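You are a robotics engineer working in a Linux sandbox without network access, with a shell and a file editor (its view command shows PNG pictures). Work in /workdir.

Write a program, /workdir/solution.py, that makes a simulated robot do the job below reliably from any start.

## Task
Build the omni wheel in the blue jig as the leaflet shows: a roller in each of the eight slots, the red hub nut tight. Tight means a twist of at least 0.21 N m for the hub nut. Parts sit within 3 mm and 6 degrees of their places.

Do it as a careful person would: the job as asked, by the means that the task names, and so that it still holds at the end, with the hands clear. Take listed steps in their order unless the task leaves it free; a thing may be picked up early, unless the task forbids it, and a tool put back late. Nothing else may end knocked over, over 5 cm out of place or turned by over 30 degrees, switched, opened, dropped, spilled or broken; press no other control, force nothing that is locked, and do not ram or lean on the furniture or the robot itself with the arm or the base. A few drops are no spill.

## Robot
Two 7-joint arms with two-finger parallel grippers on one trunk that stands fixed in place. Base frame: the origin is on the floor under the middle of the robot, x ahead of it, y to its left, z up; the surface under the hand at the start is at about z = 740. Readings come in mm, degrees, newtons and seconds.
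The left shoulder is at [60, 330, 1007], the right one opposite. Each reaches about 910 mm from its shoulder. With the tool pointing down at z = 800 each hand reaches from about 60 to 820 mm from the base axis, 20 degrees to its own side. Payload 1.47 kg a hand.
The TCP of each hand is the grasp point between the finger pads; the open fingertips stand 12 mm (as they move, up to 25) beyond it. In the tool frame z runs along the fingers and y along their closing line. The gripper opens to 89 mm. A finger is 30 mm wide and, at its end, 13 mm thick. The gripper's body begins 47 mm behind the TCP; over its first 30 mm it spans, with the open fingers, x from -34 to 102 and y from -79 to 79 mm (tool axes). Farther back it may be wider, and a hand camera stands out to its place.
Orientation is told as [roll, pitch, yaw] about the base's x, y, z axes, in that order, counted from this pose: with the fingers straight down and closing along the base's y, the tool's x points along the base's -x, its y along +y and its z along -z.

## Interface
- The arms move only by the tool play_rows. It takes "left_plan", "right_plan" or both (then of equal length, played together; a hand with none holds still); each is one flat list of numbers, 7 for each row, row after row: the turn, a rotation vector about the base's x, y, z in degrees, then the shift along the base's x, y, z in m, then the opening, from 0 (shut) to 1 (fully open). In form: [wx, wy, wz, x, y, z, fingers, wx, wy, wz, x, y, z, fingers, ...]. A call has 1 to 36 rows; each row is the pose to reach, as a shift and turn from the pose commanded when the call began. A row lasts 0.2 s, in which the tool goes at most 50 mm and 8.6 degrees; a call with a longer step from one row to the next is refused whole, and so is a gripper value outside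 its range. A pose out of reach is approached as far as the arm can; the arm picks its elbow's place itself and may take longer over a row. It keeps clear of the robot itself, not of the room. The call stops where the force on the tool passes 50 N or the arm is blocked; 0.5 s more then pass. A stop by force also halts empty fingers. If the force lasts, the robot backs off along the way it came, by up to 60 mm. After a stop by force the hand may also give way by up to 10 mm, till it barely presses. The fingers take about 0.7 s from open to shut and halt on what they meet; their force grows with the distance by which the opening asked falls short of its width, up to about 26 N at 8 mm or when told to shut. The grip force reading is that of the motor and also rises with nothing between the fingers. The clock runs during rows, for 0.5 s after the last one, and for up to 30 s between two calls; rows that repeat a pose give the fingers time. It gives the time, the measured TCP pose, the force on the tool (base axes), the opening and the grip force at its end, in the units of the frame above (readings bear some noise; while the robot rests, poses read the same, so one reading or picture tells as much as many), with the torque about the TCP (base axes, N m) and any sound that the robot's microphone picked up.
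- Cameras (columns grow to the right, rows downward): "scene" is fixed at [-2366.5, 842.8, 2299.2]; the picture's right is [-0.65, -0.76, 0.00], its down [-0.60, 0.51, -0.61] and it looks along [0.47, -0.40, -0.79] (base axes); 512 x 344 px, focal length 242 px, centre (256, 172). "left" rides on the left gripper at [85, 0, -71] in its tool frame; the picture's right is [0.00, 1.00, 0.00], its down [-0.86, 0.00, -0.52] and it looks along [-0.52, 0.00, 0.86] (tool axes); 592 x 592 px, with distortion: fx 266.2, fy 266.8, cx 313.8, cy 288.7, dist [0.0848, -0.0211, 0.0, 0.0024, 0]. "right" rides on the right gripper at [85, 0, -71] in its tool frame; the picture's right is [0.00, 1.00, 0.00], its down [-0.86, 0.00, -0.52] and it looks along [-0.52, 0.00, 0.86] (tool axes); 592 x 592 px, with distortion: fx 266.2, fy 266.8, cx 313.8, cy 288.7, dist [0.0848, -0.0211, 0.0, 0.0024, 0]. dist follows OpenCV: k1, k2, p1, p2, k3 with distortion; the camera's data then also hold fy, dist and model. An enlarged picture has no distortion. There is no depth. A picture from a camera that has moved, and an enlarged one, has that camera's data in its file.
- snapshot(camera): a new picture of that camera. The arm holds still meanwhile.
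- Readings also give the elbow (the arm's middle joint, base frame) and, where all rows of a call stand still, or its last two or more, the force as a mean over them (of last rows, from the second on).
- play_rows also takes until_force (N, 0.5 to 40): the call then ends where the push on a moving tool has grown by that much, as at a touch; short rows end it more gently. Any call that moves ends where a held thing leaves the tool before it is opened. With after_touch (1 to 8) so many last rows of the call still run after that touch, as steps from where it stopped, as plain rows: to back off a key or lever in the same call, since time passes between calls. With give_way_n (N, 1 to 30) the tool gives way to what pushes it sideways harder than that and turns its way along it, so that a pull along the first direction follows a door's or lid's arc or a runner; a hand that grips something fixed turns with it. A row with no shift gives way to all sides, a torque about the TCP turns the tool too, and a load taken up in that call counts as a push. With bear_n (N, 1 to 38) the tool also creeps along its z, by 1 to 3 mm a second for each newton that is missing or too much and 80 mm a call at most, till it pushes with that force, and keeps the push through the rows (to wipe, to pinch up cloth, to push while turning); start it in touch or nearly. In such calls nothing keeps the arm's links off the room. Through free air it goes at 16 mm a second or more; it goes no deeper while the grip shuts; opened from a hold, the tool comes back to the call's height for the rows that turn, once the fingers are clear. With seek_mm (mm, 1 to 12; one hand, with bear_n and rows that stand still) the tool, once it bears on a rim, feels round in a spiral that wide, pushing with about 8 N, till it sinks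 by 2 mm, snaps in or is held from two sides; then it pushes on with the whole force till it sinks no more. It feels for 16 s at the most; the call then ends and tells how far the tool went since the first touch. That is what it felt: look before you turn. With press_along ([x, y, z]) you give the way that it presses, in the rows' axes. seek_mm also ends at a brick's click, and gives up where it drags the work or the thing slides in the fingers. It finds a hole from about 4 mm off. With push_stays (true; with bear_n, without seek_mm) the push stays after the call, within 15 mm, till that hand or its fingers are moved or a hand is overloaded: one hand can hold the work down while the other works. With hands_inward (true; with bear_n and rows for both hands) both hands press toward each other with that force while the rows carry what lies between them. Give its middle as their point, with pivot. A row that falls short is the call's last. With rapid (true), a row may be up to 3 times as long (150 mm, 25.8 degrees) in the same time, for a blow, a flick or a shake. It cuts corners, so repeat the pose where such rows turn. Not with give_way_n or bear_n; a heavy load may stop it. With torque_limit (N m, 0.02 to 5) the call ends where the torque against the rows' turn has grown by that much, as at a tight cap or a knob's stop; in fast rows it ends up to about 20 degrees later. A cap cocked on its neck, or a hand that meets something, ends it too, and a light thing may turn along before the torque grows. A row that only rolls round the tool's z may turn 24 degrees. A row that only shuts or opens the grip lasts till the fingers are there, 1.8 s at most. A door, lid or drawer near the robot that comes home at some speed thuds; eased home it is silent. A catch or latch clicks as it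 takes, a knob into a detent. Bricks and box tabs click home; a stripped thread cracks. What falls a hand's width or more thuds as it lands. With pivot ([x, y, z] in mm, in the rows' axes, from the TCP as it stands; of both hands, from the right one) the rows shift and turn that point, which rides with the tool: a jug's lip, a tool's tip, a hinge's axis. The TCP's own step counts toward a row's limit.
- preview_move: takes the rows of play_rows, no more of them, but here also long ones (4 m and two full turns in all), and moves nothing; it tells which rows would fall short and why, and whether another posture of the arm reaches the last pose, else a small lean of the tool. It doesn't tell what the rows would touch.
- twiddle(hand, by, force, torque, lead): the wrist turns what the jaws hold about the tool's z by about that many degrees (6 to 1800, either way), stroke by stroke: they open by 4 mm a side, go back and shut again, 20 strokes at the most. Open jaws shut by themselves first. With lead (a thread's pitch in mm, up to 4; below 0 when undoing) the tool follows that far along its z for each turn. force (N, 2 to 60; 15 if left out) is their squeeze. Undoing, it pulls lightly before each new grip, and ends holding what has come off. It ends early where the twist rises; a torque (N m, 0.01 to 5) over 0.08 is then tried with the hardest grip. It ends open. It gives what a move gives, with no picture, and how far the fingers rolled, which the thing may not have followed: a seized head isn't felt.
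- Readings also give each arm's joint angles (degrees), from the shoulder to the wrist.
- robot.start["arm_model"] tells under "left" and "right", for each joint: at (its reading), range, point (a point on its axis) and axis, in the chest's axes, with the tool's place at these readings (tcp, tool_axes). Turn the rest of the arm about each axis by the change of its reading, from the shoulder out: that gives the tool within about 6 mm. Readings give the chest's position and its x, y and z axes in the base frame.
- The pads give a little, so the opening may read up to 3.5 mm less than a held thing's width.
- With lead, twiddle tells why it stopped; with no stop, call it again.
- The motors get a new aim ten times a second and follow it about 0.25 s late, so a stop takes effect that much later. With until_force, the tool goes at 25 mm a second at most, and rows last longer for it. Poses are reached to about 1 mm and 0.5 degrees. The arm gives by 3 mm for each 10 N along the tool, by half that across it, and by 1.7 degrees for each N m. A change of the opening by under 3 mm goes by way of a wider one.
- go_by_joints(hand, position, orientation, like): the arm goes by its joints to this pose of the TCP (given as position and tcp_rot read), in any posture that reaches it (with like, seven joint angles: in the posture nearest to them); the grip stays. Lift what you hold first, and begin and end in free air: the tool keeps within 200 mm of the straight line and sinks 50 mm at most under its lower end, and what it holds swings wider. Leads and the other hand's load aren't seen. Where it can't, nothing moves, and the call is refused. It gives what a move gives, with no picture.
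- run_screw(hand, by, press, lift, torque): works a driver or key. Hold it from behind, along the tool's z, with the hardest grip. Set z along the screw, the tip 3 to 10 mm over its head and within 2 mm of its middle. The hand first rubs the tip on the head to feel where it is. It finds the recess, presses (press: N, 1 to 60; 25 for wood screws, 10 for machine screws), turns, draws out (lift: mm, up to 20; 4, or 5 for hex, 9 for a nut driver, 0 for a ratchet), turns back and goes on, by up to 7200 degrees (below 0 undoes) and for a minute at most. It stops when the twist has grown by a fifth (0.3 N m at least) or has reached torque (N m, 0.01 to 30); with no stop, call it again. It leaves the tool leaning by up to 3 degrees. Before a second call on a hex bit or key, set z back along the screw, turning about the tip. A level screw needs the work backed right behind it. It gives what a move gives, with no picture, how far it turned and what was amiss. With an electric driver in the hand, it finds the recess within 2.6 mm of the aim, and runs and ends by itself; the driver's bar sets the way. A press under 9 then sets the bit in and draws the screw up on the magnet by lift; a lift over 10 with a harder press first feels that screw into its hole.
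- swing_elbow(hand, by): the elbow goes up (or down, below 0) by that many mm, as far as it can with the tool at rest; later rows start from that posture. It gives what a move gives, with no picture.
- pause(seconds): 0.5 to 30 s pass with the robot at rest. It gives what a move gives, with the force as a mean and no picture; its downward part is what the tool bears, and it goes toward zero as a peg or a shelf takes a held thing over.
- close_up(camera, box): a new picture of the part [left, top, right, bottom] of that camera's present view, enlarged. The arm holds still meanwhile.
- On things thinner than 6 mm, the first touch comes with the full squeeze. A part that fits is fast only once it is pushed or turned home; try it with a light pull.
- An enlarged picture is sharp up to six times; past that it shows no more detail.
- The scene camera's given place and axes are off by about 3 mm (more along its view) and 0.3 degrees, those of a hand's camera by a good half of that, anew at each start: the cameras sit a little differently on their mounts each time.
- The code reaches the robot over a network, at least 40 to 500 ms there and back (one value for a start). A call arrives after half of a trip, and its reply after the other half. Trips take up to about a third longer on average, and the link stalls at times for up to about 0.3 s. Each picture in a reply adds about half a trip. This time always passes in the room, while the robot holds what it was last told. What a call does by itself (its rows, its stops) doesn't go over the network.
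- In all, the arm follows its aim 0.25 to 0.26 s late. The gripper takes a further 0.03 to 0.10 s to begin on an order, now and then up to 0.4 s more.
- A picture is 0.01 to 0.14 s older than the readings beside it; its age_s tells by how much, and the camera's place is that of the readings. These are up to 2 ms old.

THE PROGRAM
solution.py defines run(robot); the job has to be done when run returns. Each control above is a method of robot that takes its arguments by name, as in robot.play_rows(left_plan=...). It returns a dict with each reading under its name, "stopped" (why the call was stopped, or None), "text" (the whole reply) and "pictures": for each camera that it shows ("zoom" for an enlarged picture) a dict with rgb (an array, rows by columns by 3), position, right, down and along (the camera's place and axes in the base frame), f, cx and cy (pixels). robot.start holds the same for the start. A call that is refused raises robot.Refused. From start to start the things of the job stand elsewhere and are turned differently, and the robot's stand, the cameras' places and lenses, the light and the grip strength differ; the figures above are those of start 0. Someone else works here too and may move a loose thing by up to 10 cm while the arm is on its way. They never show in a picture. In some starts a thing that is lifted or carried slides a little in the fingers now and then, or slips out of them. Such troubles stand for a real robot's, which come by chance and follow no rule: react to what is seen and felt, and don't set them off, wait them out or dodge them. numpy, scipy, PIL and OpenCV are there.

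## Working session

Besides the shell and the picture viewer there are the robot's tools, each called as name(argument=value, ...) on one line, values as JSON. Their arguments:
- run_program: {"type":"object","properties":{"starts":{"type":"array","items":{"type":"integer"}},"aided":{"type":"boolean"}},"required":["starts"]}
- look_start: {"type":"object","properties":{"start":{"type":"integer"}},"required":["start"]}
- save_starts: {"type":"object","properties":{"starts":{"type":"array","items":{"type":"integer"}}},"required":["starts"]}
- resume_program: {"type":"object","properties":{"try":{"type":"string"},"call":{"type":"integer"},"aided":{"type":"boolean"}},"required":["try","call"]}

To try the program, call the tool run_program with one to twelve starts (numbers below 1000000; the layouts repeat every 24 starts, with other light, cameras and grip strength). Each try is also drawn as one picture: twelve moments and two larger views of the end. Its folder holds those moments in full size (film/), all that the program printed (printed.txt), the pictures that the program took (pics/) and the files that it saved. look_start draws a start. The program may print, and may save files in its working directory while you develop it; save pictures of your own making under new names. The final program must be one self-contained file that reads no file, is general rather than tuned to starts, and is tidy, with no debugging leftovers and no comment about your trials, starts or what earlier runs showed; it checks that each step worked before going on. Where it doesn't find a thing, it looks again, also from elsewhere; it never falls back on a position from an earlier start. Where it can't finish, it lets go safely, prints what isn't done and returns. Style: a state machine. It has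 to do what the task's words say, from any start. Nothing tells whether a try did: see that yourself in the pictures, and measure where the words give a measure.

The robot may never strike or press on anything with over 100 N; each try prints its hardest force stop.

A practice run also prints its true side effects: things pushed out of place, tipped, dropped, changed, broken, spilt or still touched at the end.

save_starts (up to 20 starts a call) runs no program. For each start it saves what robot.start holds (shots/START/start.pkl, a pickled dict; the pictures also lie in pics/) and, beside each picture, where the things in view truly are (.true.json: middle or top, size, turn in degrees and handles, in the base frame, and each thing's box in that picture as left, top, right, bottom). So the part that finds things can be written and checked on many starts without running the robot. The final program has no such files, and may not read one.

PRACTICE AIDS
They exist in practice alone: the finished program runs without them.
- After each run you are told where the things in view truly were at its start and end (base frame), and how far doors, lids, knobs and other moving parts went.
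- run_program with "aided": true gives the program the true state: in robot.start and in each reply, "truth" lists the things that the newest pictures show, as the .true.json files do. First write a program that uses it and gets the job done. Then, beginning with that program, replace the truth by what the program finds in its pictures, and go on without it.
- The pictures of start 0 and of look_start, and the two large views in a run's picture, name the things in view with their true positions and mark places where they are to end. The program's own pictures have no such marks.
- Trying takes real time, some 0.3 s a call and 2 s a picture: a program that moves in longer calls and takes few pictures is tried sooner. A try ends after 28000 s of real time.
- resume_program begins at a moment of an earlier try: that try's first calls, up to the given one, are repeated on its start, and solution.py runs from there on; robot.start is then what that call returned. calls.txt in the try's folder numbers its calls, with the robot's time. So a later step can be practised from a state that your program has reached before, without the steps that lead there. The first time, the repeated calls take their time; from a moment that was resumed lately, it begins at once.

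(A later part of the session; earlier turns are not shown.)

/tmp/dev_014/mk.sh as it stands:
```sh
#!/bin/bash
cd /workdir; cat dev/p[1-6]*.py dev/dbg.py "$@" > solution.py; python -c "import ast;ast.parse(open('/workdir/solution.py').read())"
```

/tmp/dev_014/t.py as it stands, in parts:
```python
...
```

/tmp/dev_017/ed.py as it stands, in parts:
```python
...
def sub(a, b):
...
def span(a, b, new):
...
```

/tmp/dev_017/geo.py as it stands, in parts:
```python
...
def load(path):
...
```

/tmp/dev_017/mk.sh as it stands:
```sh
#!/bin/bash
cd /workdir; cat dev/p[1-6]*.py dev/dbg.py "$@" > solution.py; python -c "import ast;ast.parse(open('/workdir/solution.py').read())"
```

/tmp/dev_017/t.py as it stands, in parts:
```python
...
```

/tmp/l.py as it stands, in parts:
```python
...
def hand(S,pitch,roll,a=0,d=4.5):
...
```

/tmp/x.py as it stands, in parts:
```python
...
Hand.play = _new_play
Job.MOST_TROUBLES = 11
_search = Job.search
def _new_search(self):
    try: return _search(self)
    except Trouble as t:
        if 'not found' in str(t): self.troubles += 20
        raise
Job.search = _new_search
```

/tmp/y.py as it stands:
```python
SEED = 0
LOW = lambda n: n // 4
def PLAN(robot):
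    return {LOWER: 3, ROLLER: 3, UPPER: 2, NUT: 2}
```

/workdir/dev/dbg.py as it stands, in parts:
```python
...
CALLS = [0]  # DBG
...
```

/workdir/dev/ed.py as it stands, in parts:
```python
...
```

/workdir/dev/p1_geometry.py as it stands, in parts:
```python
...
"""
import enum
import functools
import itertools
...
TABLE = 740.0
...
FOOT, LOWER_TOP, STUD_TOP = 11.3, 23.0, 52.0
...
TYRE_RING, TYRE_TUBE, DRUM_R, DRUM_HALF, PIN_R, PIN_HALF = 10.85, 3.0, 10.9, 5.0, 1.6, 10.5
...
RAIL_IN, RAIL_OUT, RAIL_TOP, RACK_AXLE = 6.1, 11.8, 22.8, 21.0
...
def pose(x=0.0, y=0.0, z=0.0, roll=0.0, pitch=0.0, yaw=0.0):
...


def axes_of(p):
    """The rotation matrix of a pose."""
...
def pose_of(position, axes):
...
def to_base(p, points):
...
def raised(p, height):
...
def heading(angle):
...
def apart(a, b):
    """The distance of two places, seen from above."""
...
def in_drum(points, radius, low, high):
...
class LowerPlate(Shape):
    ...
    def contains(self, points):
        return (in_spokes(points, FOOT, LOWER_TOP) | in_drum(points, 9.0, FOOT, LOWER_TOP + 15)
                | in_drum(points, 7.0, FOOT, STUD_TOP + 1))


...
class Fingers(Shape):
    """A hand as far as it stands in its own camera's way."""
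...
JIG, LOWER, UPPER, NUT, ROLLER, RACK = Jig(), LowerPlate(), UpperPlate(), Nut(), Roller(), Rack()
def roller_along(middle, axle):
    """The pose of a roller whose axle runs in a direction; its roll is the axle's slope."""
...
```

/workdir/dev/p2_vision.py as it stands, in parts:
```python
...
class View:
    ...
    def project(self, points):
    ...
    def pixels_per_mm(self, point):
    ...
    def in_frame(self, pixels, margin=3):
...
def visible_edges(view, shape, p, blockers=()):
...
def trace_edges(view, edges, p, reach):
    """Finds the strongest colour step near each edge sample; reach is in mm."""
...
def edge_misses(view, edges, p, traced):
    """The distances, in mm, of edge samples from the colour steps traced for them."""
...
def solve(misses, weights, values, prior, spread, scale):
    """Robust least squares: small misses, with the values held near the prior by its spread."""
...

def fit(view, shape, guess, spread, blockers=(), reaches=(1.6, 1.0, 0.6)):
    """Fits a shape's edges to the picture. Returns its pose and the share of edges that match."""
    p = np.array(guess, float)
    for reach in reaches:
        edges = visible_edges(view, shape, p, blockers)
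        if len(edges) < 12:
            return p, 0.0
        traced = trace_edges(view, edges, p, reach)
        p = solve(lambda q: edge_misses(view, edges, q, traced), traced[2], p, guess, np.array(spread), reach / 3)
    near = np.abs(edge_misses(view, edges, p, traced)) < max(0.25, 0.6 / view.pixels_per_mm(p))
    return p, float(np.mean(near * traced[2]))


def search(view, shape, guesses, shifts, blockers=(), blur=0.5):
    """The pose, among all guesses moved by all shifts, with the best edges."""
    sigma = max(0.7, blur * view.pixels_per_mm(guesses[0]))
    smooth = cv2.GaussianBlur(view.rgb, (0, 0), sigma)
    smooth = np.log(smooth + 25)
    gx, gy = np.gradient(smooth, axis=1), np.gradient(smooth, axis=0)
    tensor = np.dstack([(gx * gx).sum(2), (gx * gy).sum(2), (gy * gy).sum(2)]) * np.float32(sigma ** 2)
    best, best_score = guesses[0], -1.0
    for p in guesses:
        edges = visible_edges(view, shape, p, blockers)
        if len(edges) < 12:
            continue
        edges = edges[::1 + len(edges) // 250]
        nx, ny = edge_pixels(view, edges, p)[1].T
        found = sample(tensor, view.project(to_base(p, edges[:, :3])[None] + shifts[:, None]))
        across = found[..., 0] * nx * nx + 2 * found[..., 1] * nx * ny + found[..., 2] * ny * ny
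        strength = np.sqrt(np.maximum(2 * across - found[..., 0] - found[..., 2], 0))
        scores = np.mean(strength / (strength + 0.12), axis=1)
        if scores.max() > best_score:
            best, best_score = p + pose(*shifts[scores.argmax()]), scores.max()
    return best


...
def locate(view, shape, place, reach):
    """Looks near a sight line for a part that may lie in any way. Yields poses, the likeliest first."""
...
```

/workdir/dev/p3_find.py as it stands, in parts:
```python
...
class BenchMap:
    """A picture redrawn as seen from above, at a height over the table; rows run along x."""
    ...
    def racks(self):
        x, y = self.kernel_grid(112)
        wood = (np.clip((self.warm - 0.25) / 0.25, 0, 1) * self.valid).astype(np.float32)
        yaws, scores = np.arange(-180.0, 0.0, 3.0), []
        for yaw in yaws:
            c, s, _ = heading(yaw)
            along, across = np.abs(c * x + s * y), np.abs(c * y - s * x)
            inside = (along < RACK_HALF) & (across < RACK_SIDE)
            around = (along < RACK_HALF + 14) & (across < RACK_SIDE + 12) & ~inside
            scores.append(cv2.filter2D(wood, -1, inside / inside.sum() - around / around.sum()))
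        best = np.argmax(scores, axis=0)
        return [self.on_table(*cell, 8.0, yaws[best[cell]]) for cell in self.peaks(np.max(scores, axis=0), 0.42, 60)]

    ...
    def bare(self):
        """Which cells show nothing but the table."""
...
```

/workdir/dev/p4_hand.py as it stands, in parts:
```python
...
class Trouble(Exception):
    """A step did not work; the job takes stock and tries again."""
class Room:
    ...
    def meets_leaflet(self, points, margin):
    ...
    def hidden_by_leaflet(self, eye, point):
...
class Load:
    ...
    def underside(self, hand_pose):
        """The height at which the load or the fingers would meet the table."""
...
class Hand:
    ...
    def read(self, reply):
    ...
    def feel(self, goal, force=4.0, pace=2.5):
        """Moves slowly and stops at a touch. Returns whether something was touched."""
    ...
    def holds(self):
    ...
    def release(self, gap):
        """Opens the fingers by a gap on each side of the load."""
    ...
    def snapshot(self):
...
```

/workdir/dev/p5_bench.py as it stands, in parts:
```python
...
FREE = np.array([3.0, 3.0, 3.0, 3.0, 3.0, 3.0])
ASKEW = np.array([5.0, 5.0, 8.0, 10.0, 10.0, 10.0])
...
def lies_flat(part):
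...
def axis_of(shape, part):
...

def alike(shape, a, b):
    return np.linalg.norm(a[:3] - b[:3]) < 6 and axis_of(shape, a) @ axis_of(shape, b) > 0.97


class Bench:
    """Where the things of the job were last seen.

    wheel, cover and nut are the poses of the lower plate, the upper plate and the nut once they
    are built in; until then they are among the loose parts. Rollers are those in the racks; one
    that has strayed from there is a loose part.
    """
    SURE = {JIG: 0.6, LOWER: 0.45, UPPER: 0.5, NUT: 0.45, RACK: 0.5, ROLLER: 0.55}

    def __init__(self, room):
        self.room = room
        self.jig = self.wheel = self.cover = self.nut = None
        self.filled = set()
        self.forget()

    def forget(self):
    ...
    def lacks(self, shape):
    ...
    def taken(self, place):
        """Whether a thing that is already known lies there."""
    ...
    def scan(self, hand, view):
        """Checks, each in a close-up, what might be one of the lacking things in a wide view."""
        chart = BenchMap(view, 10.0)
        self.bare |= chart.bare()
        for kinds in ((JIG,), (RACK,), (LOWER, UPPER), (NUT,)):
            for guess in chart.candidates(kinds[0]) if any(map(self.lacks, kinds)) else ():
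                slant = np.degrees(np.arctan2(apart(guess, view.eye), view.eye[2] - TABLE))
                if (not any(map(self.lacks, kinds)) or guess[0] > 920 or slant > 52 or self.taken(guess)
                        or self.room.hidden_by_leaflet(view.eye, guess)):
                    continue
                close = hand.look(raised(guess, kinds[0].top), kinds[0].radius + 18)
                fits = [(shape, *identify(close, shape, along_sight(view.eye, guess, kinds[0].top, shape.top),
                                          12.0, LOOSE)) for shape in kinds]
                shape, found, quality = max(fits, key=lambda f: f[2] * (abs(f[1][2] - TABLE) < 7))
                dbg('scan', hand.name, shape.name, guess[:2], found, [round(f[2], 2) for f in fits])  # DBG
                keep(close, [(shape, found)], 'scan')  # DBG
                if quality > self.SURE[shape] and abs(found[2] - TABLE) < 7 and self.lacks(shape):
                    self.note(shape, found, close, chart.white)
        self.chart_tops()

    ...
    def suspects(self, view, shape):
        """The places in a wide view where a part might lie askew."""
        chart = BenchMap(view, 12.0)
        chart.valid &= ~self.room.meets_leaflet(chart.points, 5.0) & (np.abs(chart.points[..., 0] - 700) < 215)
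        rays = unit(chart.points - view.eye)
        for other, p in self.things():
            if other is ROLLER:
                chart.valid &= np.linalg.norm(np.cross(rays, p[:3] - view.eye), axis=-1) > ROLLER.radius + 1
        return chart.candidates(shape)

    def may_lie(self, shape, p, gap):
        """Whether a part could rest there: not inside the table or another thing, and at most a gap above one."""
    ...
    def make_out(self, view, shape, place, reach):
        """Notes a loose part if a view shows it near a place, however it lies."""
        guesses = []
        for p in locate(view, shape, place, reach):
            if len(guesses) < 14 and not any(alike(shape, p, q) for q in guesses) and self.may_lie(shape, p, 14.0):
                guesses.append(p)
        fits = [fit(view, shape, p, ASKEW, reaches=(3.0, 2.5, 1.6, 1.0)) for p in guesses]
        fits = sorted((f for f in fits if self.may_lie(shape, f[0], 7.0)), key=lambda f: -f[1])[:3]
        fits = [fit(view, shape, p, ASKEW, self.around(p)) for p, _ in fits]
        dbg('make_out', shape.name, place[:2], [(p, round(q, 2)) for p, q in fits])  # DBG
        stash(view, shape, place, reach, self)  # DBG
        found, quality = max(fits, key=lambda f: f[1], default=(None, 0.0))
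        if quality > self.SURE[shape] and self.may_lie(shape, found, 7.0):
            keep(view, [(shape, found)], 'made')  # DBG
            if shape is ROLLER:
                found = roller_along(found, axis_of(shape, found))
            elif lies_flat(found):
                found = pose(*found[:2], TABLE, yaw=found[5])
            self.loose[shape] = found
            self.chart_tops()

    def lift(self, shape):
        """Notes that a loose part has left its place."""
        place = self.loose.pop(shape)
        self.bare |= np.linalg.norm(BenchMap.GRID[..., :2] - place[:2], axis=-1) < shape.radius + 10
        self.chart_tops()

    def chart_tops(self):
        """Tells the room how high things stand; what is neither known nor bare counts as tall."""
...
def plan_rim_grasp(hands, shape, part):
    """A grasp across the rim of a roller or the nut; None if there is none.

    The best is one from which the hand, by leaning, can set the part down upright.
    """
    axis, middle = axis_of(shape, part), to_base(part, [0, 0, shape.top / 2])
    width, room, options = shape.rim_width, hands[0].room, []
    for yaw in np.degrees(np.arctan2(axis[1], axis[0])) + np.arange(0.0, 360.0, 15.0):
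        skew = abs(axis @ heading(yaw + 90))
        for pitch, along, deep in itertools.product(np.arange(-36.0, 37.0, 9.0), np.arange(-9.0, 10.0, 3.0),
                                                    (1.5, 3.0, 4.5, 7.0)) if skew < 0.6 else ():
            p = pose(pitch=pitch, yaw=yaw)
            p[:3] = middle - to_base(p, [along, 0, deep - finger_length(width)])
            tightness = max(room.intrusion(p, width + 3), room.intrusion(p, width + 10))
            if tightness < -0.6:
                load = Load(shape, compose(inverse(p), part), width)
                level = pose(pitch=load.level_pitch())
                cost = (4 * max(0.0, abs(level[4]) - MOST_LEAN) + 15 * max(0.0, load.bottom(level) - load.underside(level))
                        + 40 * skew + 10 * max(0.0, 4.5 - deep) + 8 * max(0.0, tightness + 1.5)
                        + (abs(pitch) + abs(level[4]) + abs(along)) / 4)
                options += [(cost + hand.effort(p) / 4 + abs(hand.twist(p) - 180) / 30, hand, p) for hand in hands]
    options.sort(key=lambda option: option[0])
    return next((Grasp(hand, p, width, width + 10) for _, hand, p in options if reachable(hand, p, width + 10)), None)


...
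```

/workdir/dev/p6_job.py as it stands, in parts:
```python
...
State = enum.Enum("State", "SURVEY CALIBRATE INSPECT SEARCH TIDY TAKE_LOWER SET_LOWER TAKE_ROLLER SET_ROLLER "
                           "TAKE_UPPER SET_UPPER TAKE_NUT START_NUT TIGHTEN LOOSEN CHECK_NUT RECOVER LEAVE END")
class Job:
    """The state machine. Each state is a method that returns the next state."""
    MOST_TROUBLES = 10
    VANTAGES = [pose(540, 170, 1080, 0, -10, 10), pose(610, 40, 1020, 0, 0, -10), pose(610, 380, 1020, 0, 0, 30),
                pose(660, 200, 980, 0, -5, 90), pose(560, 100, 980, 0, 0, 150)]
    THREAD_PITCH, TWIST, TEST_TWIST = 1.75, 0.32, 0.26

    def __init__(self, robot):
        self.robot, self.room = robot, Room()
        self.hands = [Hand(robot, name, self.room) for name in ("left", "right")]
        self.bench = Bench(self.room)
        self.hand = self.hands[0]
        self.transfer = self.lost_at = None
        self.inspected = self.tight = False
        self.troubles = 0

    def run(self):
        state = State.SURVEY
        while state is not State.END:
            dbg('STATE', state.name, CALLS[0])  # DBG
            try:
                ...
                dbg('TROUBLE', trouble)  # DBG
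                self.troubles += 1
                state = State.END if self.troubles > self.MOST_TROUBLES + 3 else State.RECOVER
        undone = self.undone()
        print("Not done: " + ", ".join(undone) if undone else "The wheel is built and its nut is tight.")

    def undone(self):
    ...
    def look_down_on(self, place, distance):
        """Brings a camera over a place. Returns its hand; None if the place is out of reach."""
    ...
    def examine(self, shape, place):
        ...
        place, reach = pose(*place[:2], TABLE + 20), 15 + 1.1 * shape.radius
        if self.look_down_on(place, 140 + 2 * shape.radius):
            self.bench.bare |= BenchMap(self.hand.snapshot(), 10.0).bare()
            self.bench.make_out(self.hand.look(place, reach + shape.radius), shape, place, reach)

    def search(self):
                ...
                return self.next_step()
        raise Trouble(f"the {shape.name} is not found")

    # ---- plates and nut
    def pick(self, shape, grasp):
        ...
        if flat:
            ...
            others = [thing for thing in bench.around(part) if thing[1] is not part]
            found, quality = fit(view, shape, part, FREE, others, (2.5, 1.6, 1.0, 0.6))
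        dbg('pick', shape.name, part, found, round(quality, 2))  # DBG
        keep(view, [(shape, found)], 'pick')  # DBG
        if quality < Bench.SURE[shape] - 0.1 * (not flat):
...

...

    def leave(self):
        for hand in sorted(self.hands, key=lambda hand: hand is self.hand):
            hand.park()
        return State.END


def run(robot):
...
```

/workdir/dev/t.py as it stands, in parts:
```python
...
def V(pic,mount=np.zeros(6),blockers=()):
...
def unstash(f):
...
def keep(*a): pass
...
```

```bash
cd /workdir; cat > /tmp/b.py <<'E'
exec(open('/workdir/dev/t.py').read())
import time
for f,tp in (('7/s0218',[661,-76,791]),('12/s0253',[677,32,791])):
    v,sh,place,reach,b,truth=unstash(f'/workdir/runs/018_start{f}.pkl')
    t0=time.time(); L=list(locate(v,sh,place,reach)); print(time.time()-t0, v.eye, place)
    for i,p in enumerate(L[:60]):
        if i<12 or b.may_lie(sh,p,14.): print(i,p[:3],round(roller_along(p,axis_of(sh,p))[3]),b.may_lie(sh,p,14.))
    p=pose(*tp,roll=90)
    print(b.may_lie(sh,p,7.),fit(v,sh,p,ASKEW,reaches=(3.0, 2.5, 1.6, 1.0)))
E
python /tmp/b.py
```

```text
6.986833572387695 [680.5  -61.73 925.56] [670. -76. 760.   0.   0.   0.]
0 [660.97 -75.92 791.35] 83 True
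1 [660.97 -75.92 791.35] 85 True
2 [660.97 -75.92 791.35] 79 True
3 [660.97 -75.92 791.35] 85 True
4 [660.97 -75.92 791.35] 76 True
5 [660.97 -75.92 791.35] 81 True
6 [661.62 -75.92 791.31] 74 True
7 [661.62 -76.57 791.37] 72 True
8 [661.62 -75.92 791.31] 74 True
9 [660.97 -75.92 791.35] 75 True
10 [660.97 -75.92 791.35] 77 True
11 [662.75 -75.26 799.02] 74 True
12 [662.75 -74.61 798.97] 74 True
13 [660.97 -76.57 791.41] 70 True
14 [661.62 -75.28 791.26] 74 True
15 [662.11 -75.26 799.06] 72 True
16 [662.75 -75.26 799.02] 83 True
17 [660.97 -75.92 791.35] 68 True
18 [660.97 -75.92 791.35] 66 True
19 [662.75 -74.61 798.97] 74 True
20 [662.11 -75.26 799.06] 85 True
21 [662.75 -74.61 798.97] 64 True
23 [662.11 -75.26 799.06] 70 True
24 [662.11 -74.61 799.01] 79 True
25 [662.75 -75.26 799.02] 62 True
26 [662.75 -75.26 799.02] 64 True
27 [662.75 -74.61 798.97] 64 True
28 [660.97 -75.28 791.3 ] 72 True
29 [662.11 -75.26 799.06] 81 True
30 [660.97 -76.57 791.41] 59 True
33 [660.97 -75.92 791.35] 65 True
34 [661.46 -74.61 799.05] 75 True
35 [661.46 -75.25 799.11] 66 True
36 [662.11 -74.61 799.01] 77 True
37 [661.46 -75.25 799.11] 76 True
38 [660.97 -76.57 791.41] 61 True
39 [661.46 -75.25 799.11] 68 True
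40 [661.62 -76.57 791.37] 62 True
41 [662.11 -74.61 799.01] 85 True
44 [660.98 -77.21 791.46] 57 True
46 [662.75 -74.61 798.97] 64 True
48 [660.33 -75.28 791.34] 66 True
49 [661.46 -75.25 799.11] 65 True
50 [660.97 -75.28 791.3 ] 70 True
52 [660.33 -75.92 791.39] 65 True
53 [659.68 -75.27 791.38] 67 True
55 [661.62 -75.92 791.31] 64 True
56 [661.46 -75.25 799.11] 65 True
59 [662.75 -75.26 799.02] 61 True
True (array([665.78, -71.52, 826.38,  85.2 ,   0.77, -10.17]), 0.10521672666072845)
6.92667555809021 [685.29  22.97 925.94] [676.  36. 760.   0.   0.   0.]
0 [676.41  31.68 790.34] 89 True
1 [676.41  31.68 790.34] 80 True
2 [676.41  31.68 790.34] 81 True
3 [676.41  31.68 790.34] 79 True
4 [676.41  31.68 790.34] 81 True
5 [676.41  31.68 790.34] 79 True
6 [676.41  31.68 790.34] 79 True
7 [676.41  31.68 790.34] 80 True
8 [677.49  31.07 798.06] 80 True
9 [677.49  31.71 798.11] 80 True
10 [677.49  31.71 798.11] 81 True
11 [675.76  31.03 790.33] 69 True
12 [677.49  31.07 798.06] 79 True
13 [675.76  31.03 790.33] 69 True
14 [677.49  31.07 798.06] 89 True
15 [676.84  31.07 798.1 ] 79 True
16 [675.76  31.67 790.38] 69 True
17 [676.84  31.07 798.1 ] 80 True
18 [676.84  31.07 798.1 ] 69 True
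19 [676.84  31.07 798.1 ] 69 True
20 [678.13  31.71 798.07] 70 True
21 [676.41  31.68 790.34] 70 True
22 [676.84  31.07 798.1 ] 79 True
23 [676.84  31.07 798.1 ] 71 True
24 [677.49  31.71 798.11] 71 True
25 [676.84  31.07 798.1 ] 69 True
26 [675.76  31.67 790.38] 70 True
27 [676.41  31.68 790.34] 71 True
28 [677.49  31.71 798.11] 71 True
29 [677.49  31.07 798.06] 70 True
30 [677.06  32.32 790.36] 71 True
31 [677.05  31.68 790.31] 70 True
32 [677.49  31.07 798.06] 70 True
33 [676.41  31.03 790.29] 69 True
34 [676.84  31.71 798.15] 70 True
35 [677.05  31.03 790.26] 69 True
36 [677.05  31.03 790.26] 70 True
37 [676.84  31.07 798.1 ] 70 True
38 [677.06  32.32 790.36] 71 True
39 [675.76  31.67 790.38] 59 True
40 [675.12  31.67 790.42] 59 True
41 [676.84  31.07 798.1 ] 69 True
42 [676.41  31.03 790.29] 69 True
43 [677.49  30.42 798.01] 69 True
44 [676.2   31.07 798.13] 59 True
46 [677.49  32.36 798.16] 60 True
47 [677.9   31.78 805.47] 70 True
48 [676.2   31.07 798.13] 59 True
49 [676.84  30.42 798.05] 59 True
51 [675.76  31.03 790.33] 59 True
53 [676.84  30.42 798.05] 59 True
56 [676.85  33.   798.25] 60 True
57 [676.84  30.42 798.05] 59 True
58 [675.76  31.03 790.33] 59 True
59 [675.76  32.32 790.43] 60 True
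True (array([678.42,  30.06, 824.01,  96.35,  11.39,  -4.19]), 0.16333982348442078)
```

```bash
cd /workdir; cat > /tmp/b.py <<'E'
exec(open('/workdir/dev/t.py').read())
ims=[]
for f,tp in (('7/s0218',[661,-76,791]),('12/s0253',[676.5,31.7,791])):
    v,sh,place,reach,b,truth=unstash(f'/workdir/runs/018_start{f}.pkl')
    p=pose(*tp,roll=90)
    e=visible_edges(v,sh,p); print(len(e))
    for reach in (3.0,1.6,1.0):
        tr=trace_edges(v,e,p,reach); m=edge_misses(v,e,p,tr); r=np.hypot(e[:,0],e[:,2]).round(1)
        print(reach,[(float(k),np.median(m[r==k]).round(2),tr[2][r==k].mean().round(2)) for k in np.unique(r)])
        print(fit(v,sh,p,ASKEW,reaches=(reach,)))
    print(fit(v,sh,p,ASKEW), fit(v,sh,p,FREE))
E
python /tmp/b.py | sed 's/np.float[0-9]*//g; s/array//g'
```

```text
180
3.0 [(10.3, (-0.64), (1.0)), (10.9, (-0.21), (1.0)), (13.7, (-0.09), (1.0)), (13.8, (0.11), (1.0))]
(([663.18, -74.22, 806.26,  91.27,  -1.17, -35.02]), 0.0)
1.6 [(10.3, (-0.49), (1.0)), (10.9, (-0.21), (1.0)), (13.7, (-0.09), (1.0)), (13.8, (0.11), (1.0))]
(([661.75, -75.24, 796.72,  92.73,  -1.55, -16.69]), 0.5888888835906982)
1.0 [(10.3, (-0.36), (1.0)), (10.9, (-0.21), (1.0)), (13.7, (-0.09), (1.0)), (13.8, (0.1), (1.0))]
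(([661.18, -75.65, 792.91,  92.53,  -1.91,  -4.55]), 0.6777777671813965)
(([663.36, -74.38, 808.64,  86.71,  -0.89,   7.02]), 0.2332257181406021) (([661.04, -75.73, 792.04,  91.24,  -1.87,   0.01]), 0.7388888597488403)
180
3.0 [(10.3, (-0.59), (1.0)), (10.9, (-0.18), (1.0)), (13.8, (-0.08), (1.0))]
(([676.6 ,  31.68, 792.15,  89.4 ,   0.59,  -4.31]), 0.8388888835906982)
1.6 [(10.3, (-0.58), (1.0)), (10.9, (-0.18), (1.0)), (13.8, (-0.08), (1.0))]
(([676.58,  31.7 , 791.88,  88.26,  -0.22,  -1.42]), 0.8444444537162781)
1.0 [(10.3, (-0.52), (1.0)), (10.9, (-0.18), (1.0)), (13.8, (-0.08), (1.0))]
(([676.58,  31.71, 791.76,  87.69,  -1.03,  -0.43]), 0.8833333253860474)
(([676.77,  31.59, 794.29,  88.64,  -2.11,  -4.78]), 0.9166666865348816) (([676.6 ,  31.75, 791.72,  88.58,  -1.42,   0.01]), 0.8999999761581421)
```

```bash
cd /workdir; ls runs/018_start13/pics | head -8; ls runs/018_start13/pics | wc -l; grep -h "^scan.*rack" runs/01[78]*/log.txt | awk '{print $NF}' | tr -d '[]' | sed 's/np.float64(//; s/)//' | sort -n | awk '{a[int($1*20)/20]++} END {for (k in a) print k, a[k]}' | sort -n; grep -H -B3 "^scan.*rack.*0\.[345]" runs/018*/log.txt | grep scan.*rack | cut -c1-190 | head -20; cat dev/geo.py | head -30; df -h /workdir | tail -1
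```

```text
000_left.json
000_left.png
000_right.json
000_right.png
000_scene.json
000_scene.png
003_left.json
003_left.png
314
0.05 6
0.1 32
0.15 13
0.2 7
0.25 1
0.3 2
0.35 3
0.4 12
0.45 8
0.5 16
0.55 2
0.6 5
0.65 17
0.7 35
0.75 17
0.8 7
0.85 1
runs/018_start0/log.txt:scan left rack [ 673.18 -167.65] [ 677.01 -175.83  738.94    0.     -0.    -76.87] [0.53]
runs/018_start0/log.txt:scan right rack [ 546.53 -190.18] [ 547.3  -189.26  740.32    0.     -0.    -82.65] [0.73]
runs/018_start0/log.txt:scan left rack [ 673.18 -167.66] [ 677.6  -178.9   738.63    0.     -0.    -76.9 ] [0.53]
runs/018_start0/log.txt:scan left rack [ 673.18 -167.66] [ 676.94 -176.43  739.25    0.     -0.    -76.96] [0.52]
runs/018_start0/log.txt:scan right rack [ 546.53 -190.19] [ 546.93 -188.98  740.3     0.     -0.    -82.72] [0.75]
runs/018_start0/log.txt:scan left rack [ 673.18 -167.66] [ 677.75 -179.32  739.      0.     -0.    -77.04] [0.5]
runs/018_start0/log.txt:scan left rack [ 673.18 -167.66] [ 677.09 -176.11  738.95    0.      0.    -76.88] [0.54]
runs/018_start12/log.txt-scan left rack [ 568.64 -113.38] [ 568.59 -114.48  741.02    0.     -0.    -63.36] [0.74]
runs/018_start12/log.txt-scan left rack [657.1   39.41] [ 648.7    38.78  743.02    0.      0.   -180.09] [0.17]
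runs/018_start12/log.txt:scan left rack [ 753.6  -219.93] [ 758.71 -234.64  736.12    0.      0.   -105.63] [0.43]
runs/018_start12/log.txt-scan left rack [ 568.64 -117.39] [ 570.12 -120.08  740.01    0.      0.    -63.65] [0.79]
runs/018_start12/log.txt:scan left rack [ 755.61 -223.94] [ 759.12 -236.29  738.39    0.      0.   -105.87] [0.45]
runs/018_start12/log.txt-scan left rack [ 568.64 -117.39] [ 570.28 -120.08  740.05    0.     -0.    -63.63] [0.79]
runs/018_start12/log.txt:scan left rack [ 761.64 -203.84] [ 764.7  -216.16  738.68    0.      0.   -105.79] [0.43]
runs/018_start12/log.txt:scan right rack [ 749.57 -256.53] [ 753.05 -256.59  740.48    0.     -0.   -105.36] [0.65]
runs/018_start12/log.txt-scan left rack [ 568.64 -117.39] [ 569.94 -119.95  740.      0.      0.    -63.67] [0.79]
runs/018_start12/log.txt:scan left rack [ 759.63 -209.87] [ 763.15 -221.63  738.21    0.      0.   -105.89] [0.44]
runs/018_start12/log.txt:scan left rack [643.02  29.37] [642.44  40.16 740.58  -0.    -0.   -90.6 ] [0.14]
runs/018_start12/log.txt-scan left rack [ 568.64 -117.39] [ 570.09 -120.04  739.72    0.      0.    -63.71] [0.81]
runs/018_start12/log.txt:scan left rack [ 759.63 -207.86] [ 764.26 -216.13  738.59    0.     -0.   -105.89] [0.45]
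import json, numpy as np, cv2
from PIL import Image
def load(path):
    p=json.load(open(path.replace('.png','.json')))
    p={k:(np.array(v,float) if isinstance(v,list) else v) for k,v in p.items()}
    p['rgb']=np.array(Image.open(path).convert('RGB'))
    return p
def project(pic,P):
    d=np.asarray(P,float)-pic['position']
    z=d@pic['along']; x=d@pic['right']/z; y=d@pic['down']/z
    if pic.get('dist') is not None:
        k1,k2,p1,p2,k3=pic['dist']; r2=x*x+y*y; g=1+r2*(k1+r2*(k2+r2*k3))
        x,y=x*g+2*p1*x*y+p2*(r2+2*x*x), y*g+p1*(r2+2*y*y)+2*p2*x*y
    return np.stack([pic['cx']+pic['f']*x, pic['cy']+pic.get('fy',pic['f'])*y],-1)
def ray(pic,uv):
    u,v=uv
    x=(u-pic['cx'])/pic['f']; y=(v-pic['cy'])/pic.get('fy',pic['f'])
    if pic.get('dist') is not None:
        x,y=cv2.undistortPoints(np.array([[[x,y]]],float),np.eye(3),pic['dist'])[0,0]
    d=pic['along']+x*pic['right']+y*pic['down']
    return d/np.linalg.norm(d)
def onz(pic,uv,z):
    d=ray(pic,uv); return pic['position']+d*(z-pic['position'][2])/d[2]
def plane(pic,c,ex,ey,half,res,grid=5):
    n=int(2*half*res); t=(np.arange(n)+.5)/res-half
    P=np.array(c,float)+t[None,:,None]*np.array(ex,float)+t[:,None,None]*np.array(ey,float)
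    uv=project(pic,P).astype(np.float32)
    im=cv2.remap(pic['rgb'],uv[...,0],uv[...,1],cv2.INTER_CUBIC)
    if grid:
        o=im.copy()
/dev/vda        252G  2.9G   79G   4% /
```

```bash
cd /workdir; cat > /tmp/e.py <<'E'
import sys; sys.path.insert(0,'dev')
from ed import *
sub("wood = (np.clip((self.warm - 0.25) / 0.25, 0, 1) * self.valid).astype(np.float32)","wood = np.where(self.valid, np.clip((self.warm - 0.25) / 0.25, 0, 1), 0.4).astype(np.float32)")
span('''def fit(view, shape, guess, spread''','''def search(view''','''def fit(view, shape, guess, spread, blockers=(), reaches=(1.6, 1.0, 0.6)):
    """Fits a shape's edges to the picture. Returns its pose and the share of edges that match.

    The spread tells how far the guess may be off: along the base's axes and round the shape's own.
    """
    def changed(change):
        return pose_of(guess[:3] + change[:3], axes_of(guess) @ axes_of(change))

    change, spread = np.zeros(6), np.multiply(spread, [1, 1, 1, 1, shape is not ROLLER, 1])
    for reach in reaches:
        edges = visible_edges(view, shape, changed(change), blockers)
        if len(edges) < 12:
            return changed(change), 0.0
        traced = trace_edges(view, edges, changed(change), reach)
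        change = solve(lambda c: edge_misses(view, edges, changed(c), traced), traced[2], change, 0.0, spread, reach / 3)
    found = changed(change)
    near = np.abs(edge_misses(view, edges, found, traced)) < max(0.25, 0.6 / view.pixels_per_mm(found))
    return found, float(np.mean(near * traced[2]))


''')
sub('''                | in_drum(points, 7.0, FOOT, STUD_TOP + 1))''','''                | in_drum(points, 7.0, FOOT, STUD_TOP + 1) | in_drum(points, 12.0, 0, FOOT + 1))''')
E
python /tmp/e.py
cat > /tmp/b.py <<'E'
exec(open('/workdir/dev/t.py').read())
import glob
for run in ('018_start12','018_start0','018_start13'):
    n=0
    for f in sorted(glob.glob(f'/workdir/runs/{run}/pics/*_left.png'))[1:]:
        pic=load(f)
        if pic['position'][2]<1100: continue
        p=pose(540,170,1080,0,-10,10)
        if np.linalg.norm(to_base(p,[-85,0,71])-pic['position'])>20: continue
        v=V(pic,blockers=[(Fingers(89),p)])
        c=BenchMap(v,10.)
        print(run,f[-12:],[(g[[0,1,5]].round().tolist(),bool(v.in_frame(v.project(to_base(g,RACK.body)),6).all())) for g in c.racks()])
        n+=1
        if n>3: break
E
python /tmp/b.py
```

```text
018_start12 004_left.png [([569.0, -113.0, -63.0], True), ([675.0, 39.0, -180.0], True), ([748.0, -248.0, -105.0], False), ([641.0, -11.0, -90.0], True), ([540.0, -59.0, -63.0], True)]
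018_start12 065_left.png [([569.0, -113.0, -63.0], True), ([748.0, -248.0, -105.0], False), ([641.0, 23.0, -90.0], True), ([541.0, -59.0, -63.0], True), ([764.0, -190.0, -105.0], True)]
018_start12 097_left.png [([569.0, -113.0, -63.0], True), ([748.0, -248.0, -105.0], False), ([641.0, -9.0, -90.0], True), ([540.0, -59.0, -63.0], True)]
018_start12 126_left.png [([569.0, -113.0, -63.0], True), ([641.0, 33.0, -90.0], True), ([748.0, -248.0, -105.0], False), ([540.0, -59.0, -63.0], True)]
018_start0 003_left.png [([675.0, -186.0, -78.0], False), ([933.0, -51.0, -93.0], True), ([965.0, -127.0, -33.0], True)]
018_start0 057_left.png [([675.0, -186.0, -78.0], False), ([933.0, -53.0, -93.0], True), ([967.0, -129.0, -33.0], True)]
018_start0 111_left.png [([675.0, -186.0, -78.0], False), ([931.0, -51.0, -93.0], True), ([967.0, -129.0, -33.0], True), ([657.0, 86.0, -180.0], True)]
018_start0 137_left.png [([677.0, -186.0, -75.0], False), ([931.0, -51.0, -93.0], True), ([965.0, -127.0, -33.0], True), ([661.0, -127.0, -75.0], True)]
018_start13 003_left.png [([671.0, -11.0, -180.0], True), ([886.0, -87.0, -111.0], True), ([637.0, -67.0, -93.0], True)]
018_start13 059_left.png [([886.0, -87.0, -111.0], True), ([639.0, -21.0, -90.0], True)]
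018_start13 090_left.png [([886.0, -87.0, -111.0], True)]
018_start13 141_left.png [([649.0, -13.0, -180.0], True), ([709.0, -11.0, -3.0], True), ([886.0, -87.0, -111.0], True)]
```

```bash
cd /workdir; cat > /tmp/e.py <<'E'
import sys; sys.path.insert(0,'dev')
from ed import *
sub("NUT: 0.45, RACK: 0.5, ROLLER: 0.55}","NUT: 0.45, RACK: 0.58, ROLLER: 0.55}")
sub('''                if (not any(map(self.lacks, kinds)) or guess[0] > 920 or slant > 52 or self.taken(guess)
                        or self.room.hidden_by_leaflet(view.eye, guess)):''','''                if (not any(map(self.lacks, kinds)) or guess[0] > 920 or slant > 52 or self.taken(guess)
                        or self.room.hidden_by_leaflet(view.eye, guess)
                        or not view.in_frame(view.project(to_base(guess, kinds[0].body))).all()):''')
sub('''        chart.valid &= ~self.room.meets_leaflet(chart.points, 5.0) & (np.abs(chart.points[..., 0] - 700) < 215)
''','''        chart.valid &= np.all(np.abs(chart.points[..., :2] - [703, 0]) < [212, 520], axis=-1)
        chart.valid &= ~self.room.meets_leaflet(chart.points, 5.0)
''')
span('''        if quality > self.SURE[shape] and self.may_lie''','''    def lift(self, shape)''','''        if quality > self.SURE[shape] + 0.15 * (shape is ROLLER) and self.may_lie(shape, found, 7.0):
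            keep(view, [(shape, found)], 'made')  # DBG
            self.loose[shape] = at_rest(shape, found, view.eye)
            self.chart_tops()

''')
sub('''def alike(shape, a, b):''','''def at_rest(shape, part, eye):
    """A fitted pose, moved along the sight line onto the table or a rack if it is about there."""
    if shape is ROLLER:
        part = roller_along(part, axis_of(shape, part))
        cosine, sine, _ = heading(part[3])
        heights = [max(TYRE_RING * cosine + TYRE_TUBE, PIN_HALF * sine + PIN_R * cosine)] + [RACK_AXLE] * int(part[3] < 5)
    else:
        part, heights = (part * [1, 1, 1, 0, 0, 1], [0.0]) if lies_flat(part) else (part, [])
    for height in heights:
        if abs(TABLE + height - part[2]) < 3:
            return part + pose(*(part[:3] - eye) * (TABLE + height - part[2]) / (part[2] - eye[2]))
    return part


def alike(shape, a, b):''')
sub('''            self.bench.bare |= BenchMap(self.hand.snapshot(), 10.0).bare()
            self.bench.make_out(''','''            self.bench.scan(self.hand, self.hand.snapshot())
        if self.bench.lacks(shape):
            self.bench.make_out(''')
sub('''        if self.look_down_on(place, 140 + 2 * shape.radius):
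            self.bench.scan(self.hand, self.hand.snapshot())
''','''        if not self.look_down_on(place, 140 + 2 * shape.radius):
            return
        self.bench.scan(self.hand, self.hand.snapshot())
''')
sub('''            found, quality = fit(view, shape, part, FREE, others, (2.5, 1.6, 1.0, 0.6))
''','''            found, quality = fit(view, shape, part, FREE, others, (2.5, 1.6, 1.0, 0.6))
            found = at_rest(shape, found, view.eye)
''')
sub("if skew < 0.6 else ():","if skew < 0.45 else ():")
sub("+ 40 * skew + 10","+ 80 * skew + 10")
# patience
sub("    MOST_TROUBLES = 10\n","    PATIENCE = 20\n")
sub("        self.troubles = 0\n","        self.patience = self.PATIENCE\n")
sub('''                self.troubles += 1
                state = State.END if self.troubles > self.MOST_TROUBLES + 3 else State.RECOVER''','''                self.patience -= self.PATIENCE // 2 if state is State.SEARCH else 1
                state = State.RECOVER if self.patience > -self.PATIENCE // 2 - 3 else State.END''')
E
grep -n "troubles" dev/p6_job.py
```

```text
22:        self.troubles = 0
34:                self.troubles += 1
35:                state = State.END if self.troubles > self.MOST_TROUBLES + 3 else State.RECOVER
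522:        return State.SURVEY if self.troubles < self.MOST_TROUBLES else State.LEAVE
```

```bash
cd /workdir; cat > /tmp/e2.py <<'E'
s=open('/tmp/e.py').read()
exec(s[:s.index('# patience')])
sub("import enum\n","import collections\nimport enum\n")
sub("    MOST_TROUBLES = 10\n","    MOST_VISITS = {State.SURVEY: 15, State.RECOVER: 18, State.TIDY: 16, State.CHECK_NUT: 8}\n")
sub("        self.troubles = 0\n","        self.searched_in_vain = 0\n")
span("        state = State.SURVEY\n        while state","        undone = self.undone()",'''        state, visits = State.SURVEY, collections.Counter()
        while state is not State.END:
            visits[state] += 1
            if visits[state] > self.MOST_VISITS.get(state, 40):
                state = State.LEAVE
            dbg('STATE', state.name, CALLS[0])  # DBG
            try:
                self.bench.chart_tops()
                state = getattr(self, state.name.lower())()
            except (Trouble, self.robot.Refused) as trouble:
                print(f"{state.name}: {trouble}")
                dbg('TROUBLE', trouble)  # DBG
                state = State.END if state is State.LEAVE else State.RECOVER
''')
sub('''        raise Trouble(f"the {shape.name} is not found")
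''','''        print(f"SEARCH: the {shape.name} is not found")
        self.searched_in_vain += 1
        return State.SURVEY if self.searched_in_vain < 2 else State.LEAVE
''')
sub("        return State.SURVEY if self.troubles < self.MOST_TROUBLES else State.LEAVE\n","        return State.SURVEY\n")
sub('''    def leave(self):
''','''    def leave(self):
        """Takes both hands clear; what one still holds is first lowered until it rests."""
        if self.hand.holds():
            self.hand.feel(raised(self.hand.aim, TABLE - 5 - self.hand.load.underside(self.hand.aim)), 2.5, 3.0)
            self.hand.release(6.0)
''')
E
python /tmp/e2.py; cat > /tmp/a.py <<'E'
exec(open('/workdir/dev/t.py').read())
for f in sys.argv[1:]:
    v,sh,place,reach,b,truth=unstash(f'/workdir/runs/018_start{f}.pkl')
    R=[]
    dbg=lambda *a: R.append(a[3])
    b.make_out(v,sh,place,reach)
    near=[t['centre'] for t in truth if sh.name.split()[0] in t['name'] and 'rack' not in t['name'] and apart(t['centre'],place)<reach+15]
    print(f,b.loose.get(sh),[q for p,q in R[0]],near,flush=True)
E
(OMP_NUM_THREADS=1 python /tmp/a.py 12/s0256 12/s0292 12/s0298 7/s0218 7/s0244 7/s0250 7/s0347 7/s0215 7/s0377 13/s0100 0/s0062 > /tmp/o0 & OMP_NUM_THREADS=1 python /tmp/a.py 12/s0253 12/s0283 12/s0289 13/s0269 0/s0312 12/s0391 12/s0358 12/s0205 7/s0171 12/s0304 7/s0284 0/s0076 7/s0088 > /tmp/o1; wait); cat /tmp/o0 /tmp/o1; grep -A1 "make_out lower" runs/018_start0/log.txt | head -3 | cut -c1-250
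```

```text
12/s0256 [676.92  31.56 792.39  87.31   0.    30.69] [0.84, 0.84, 0.84] [[677.0, 32.0, 791.0]]
12/s0292 [ 676.48   31.66  792.47   87.65    0.   -114.48] [0.87, 0.86, 0.86] [[677.0, 32.0, 791.0]]
12/s0298 [676.79  31.66 792.5   87.13   0.    28.53] [0.83, 0.84, 0.85] [[677.0, 32.0, 791.0]]
7/s0218 [661.23 -75.64 793.05  86.14   0.   118.69] [0.69, 0.7, 0.71] [[661.0, -76.0, 791.0]]
7/s0244 [660.87 -75.99 791.64  88.35   0.   169.11] [0.77, 0.76, 0.76] [[661.0, -76.0, 791.0]]
7/s0250 [660.56 -75.83 792.33  87.52   0.   144.37] [0.81, 0.84, 0.8] [[661.0, -76.0, 791.0]]
7/s0347 [660.95 -75.8  791.61  87.5    0.    45.91] [0.77, 0.76, 0.77] [[661.0, -76.0, 791.0]]
7/s0215 [660.93 -75.87 792.45  87.17   0.   142.33] [0.82, 0.82, 0.83] [[661.0, -76.0, 791.0]]
7/s0377 None [0.35, 0.34, 0.3] [[661.0, -76.0, 791.0]]
13/s0100 [564.61 -37.14 740.     0.     0.    13.32] [0.73, 0.74, 0.74] [[564.0, -37.0, 766.0]]
0/s0062 [666.89  43.48 775.16  -0.12  -0.45  16.  ] [0.75, 0.74, 0.75] [[667.0, 44.0, 800.0]]
12/s0253 [676.61  31.74 791.84  87.36   0.    48.32] [0.88, 0.88, 0.89] [[677.0, 32.0, 791.0]]
12/s0283 [676.7   31.69 791.96  87.13   0.    39.88] [0.9, 0.89, 0.89] [[677.0, 32.0, 791.0]]
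12/s0289 [677.18  31.3  792.34  87.57   0.    20.61] [0.85, 0.85, 0.84] [[677.0, 32.0, 791.0]]
13/s0269 [ 706.67 -259.85  761.      0.2     0.     92.55] [0.98, 0.99, 0.98] [[707.0, -260.0, 761.0], [709.0, -304.0, 761.0]]
0/s0312 [ 660.42 -116.12  769.28   31.62    0.    -86.37] [0.9, 0.91, 0.9] [[661.0, -116.0, 770.0], [676.0, -169.0, 761.0]]
12/s0391 [667.8  107.22 749.55  55.41   0.   -19.82] [0.87, 0.89, 0.89] [[668.0, 107.0, 750.0]]
12/s0358 [672.51 110.48 753.85   0.37   0.   -75.8 ] [0.87, 0.87, 0.87] [[673.0, 110.0, 754.0]]
12/s0205 [595.67 -17.87 749.57  55.67   0.   -56.55] [0.82, 0.82, 0.82] [[596.0, -18.0, 750.0]]
7/s0171 [ 661.74 -118.37  793.97   47.7     0.    137.79] [0.85, 0.85, 0.85] [[662.0, -118.0, 795.0]]
12/s0304 None [0.57, 0.51, 0.47] []
7/s0284 None [0.5, 0.5, 0.49] []
0/s0076 [564.29  48.16 740.     0.     0.    16.22] [0.71, 0.7, 0.67] [[564.0, 48.0, 766.0]]
7/s0088 [635.9  -98.55 752.54  -0.   -20.49   8.8 ] [0.75, 0.75, 0.75] [[627.0, -100.0, 777.0]]
make_out lower plate [680.07  49.8 ] [(array([666.89,  43.48, 775.16,  -0.11,  -0.46,  15.99]), 0.75), (array([666.89,  43.47, 775.15,  -0.13,  -0.44,  16.  ]), 0.74), (array([666.89,  43.47, 775.15,  -0.13,  -0.44,  16.  ]), 0.74)]
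     truth [667.0, 44.0, 800.0] -164.0 0 [774.0, 826.0]
--
```

```bash
cd /workdir; python - <<'E'
import sys; sys.path.insert(0,'dev')
from ed import *
sub("+ 0.15 * (shape is ROLLER)","+ 0.11 * (shape is ROLLER)")
s=open('/tmp/x.py').read()
s=s[:s.index('Job.MOST_TROUBLES')]+'''_search = Job.search
def _new_search(self):
    s = _search(self)
    return State.LEAVE if self.searched_in_vain else s
Job.search = _new_search
'''
open('/tmp/x.py','w').write(s)
open('/tmp/y.py','w').write('''SEED = 1
LOW = lambda n: n // 4
def PLAN(robot):
    return {NUT: 5}
Bench.needed = lambda self: LOWER if self.wheel is None else UPPER if self.cover is None else NUT if self.nut is None else None
''')
E
dev/mk.sh /tmp/x.py /tmp/y.py
```

```text
(no output)
```

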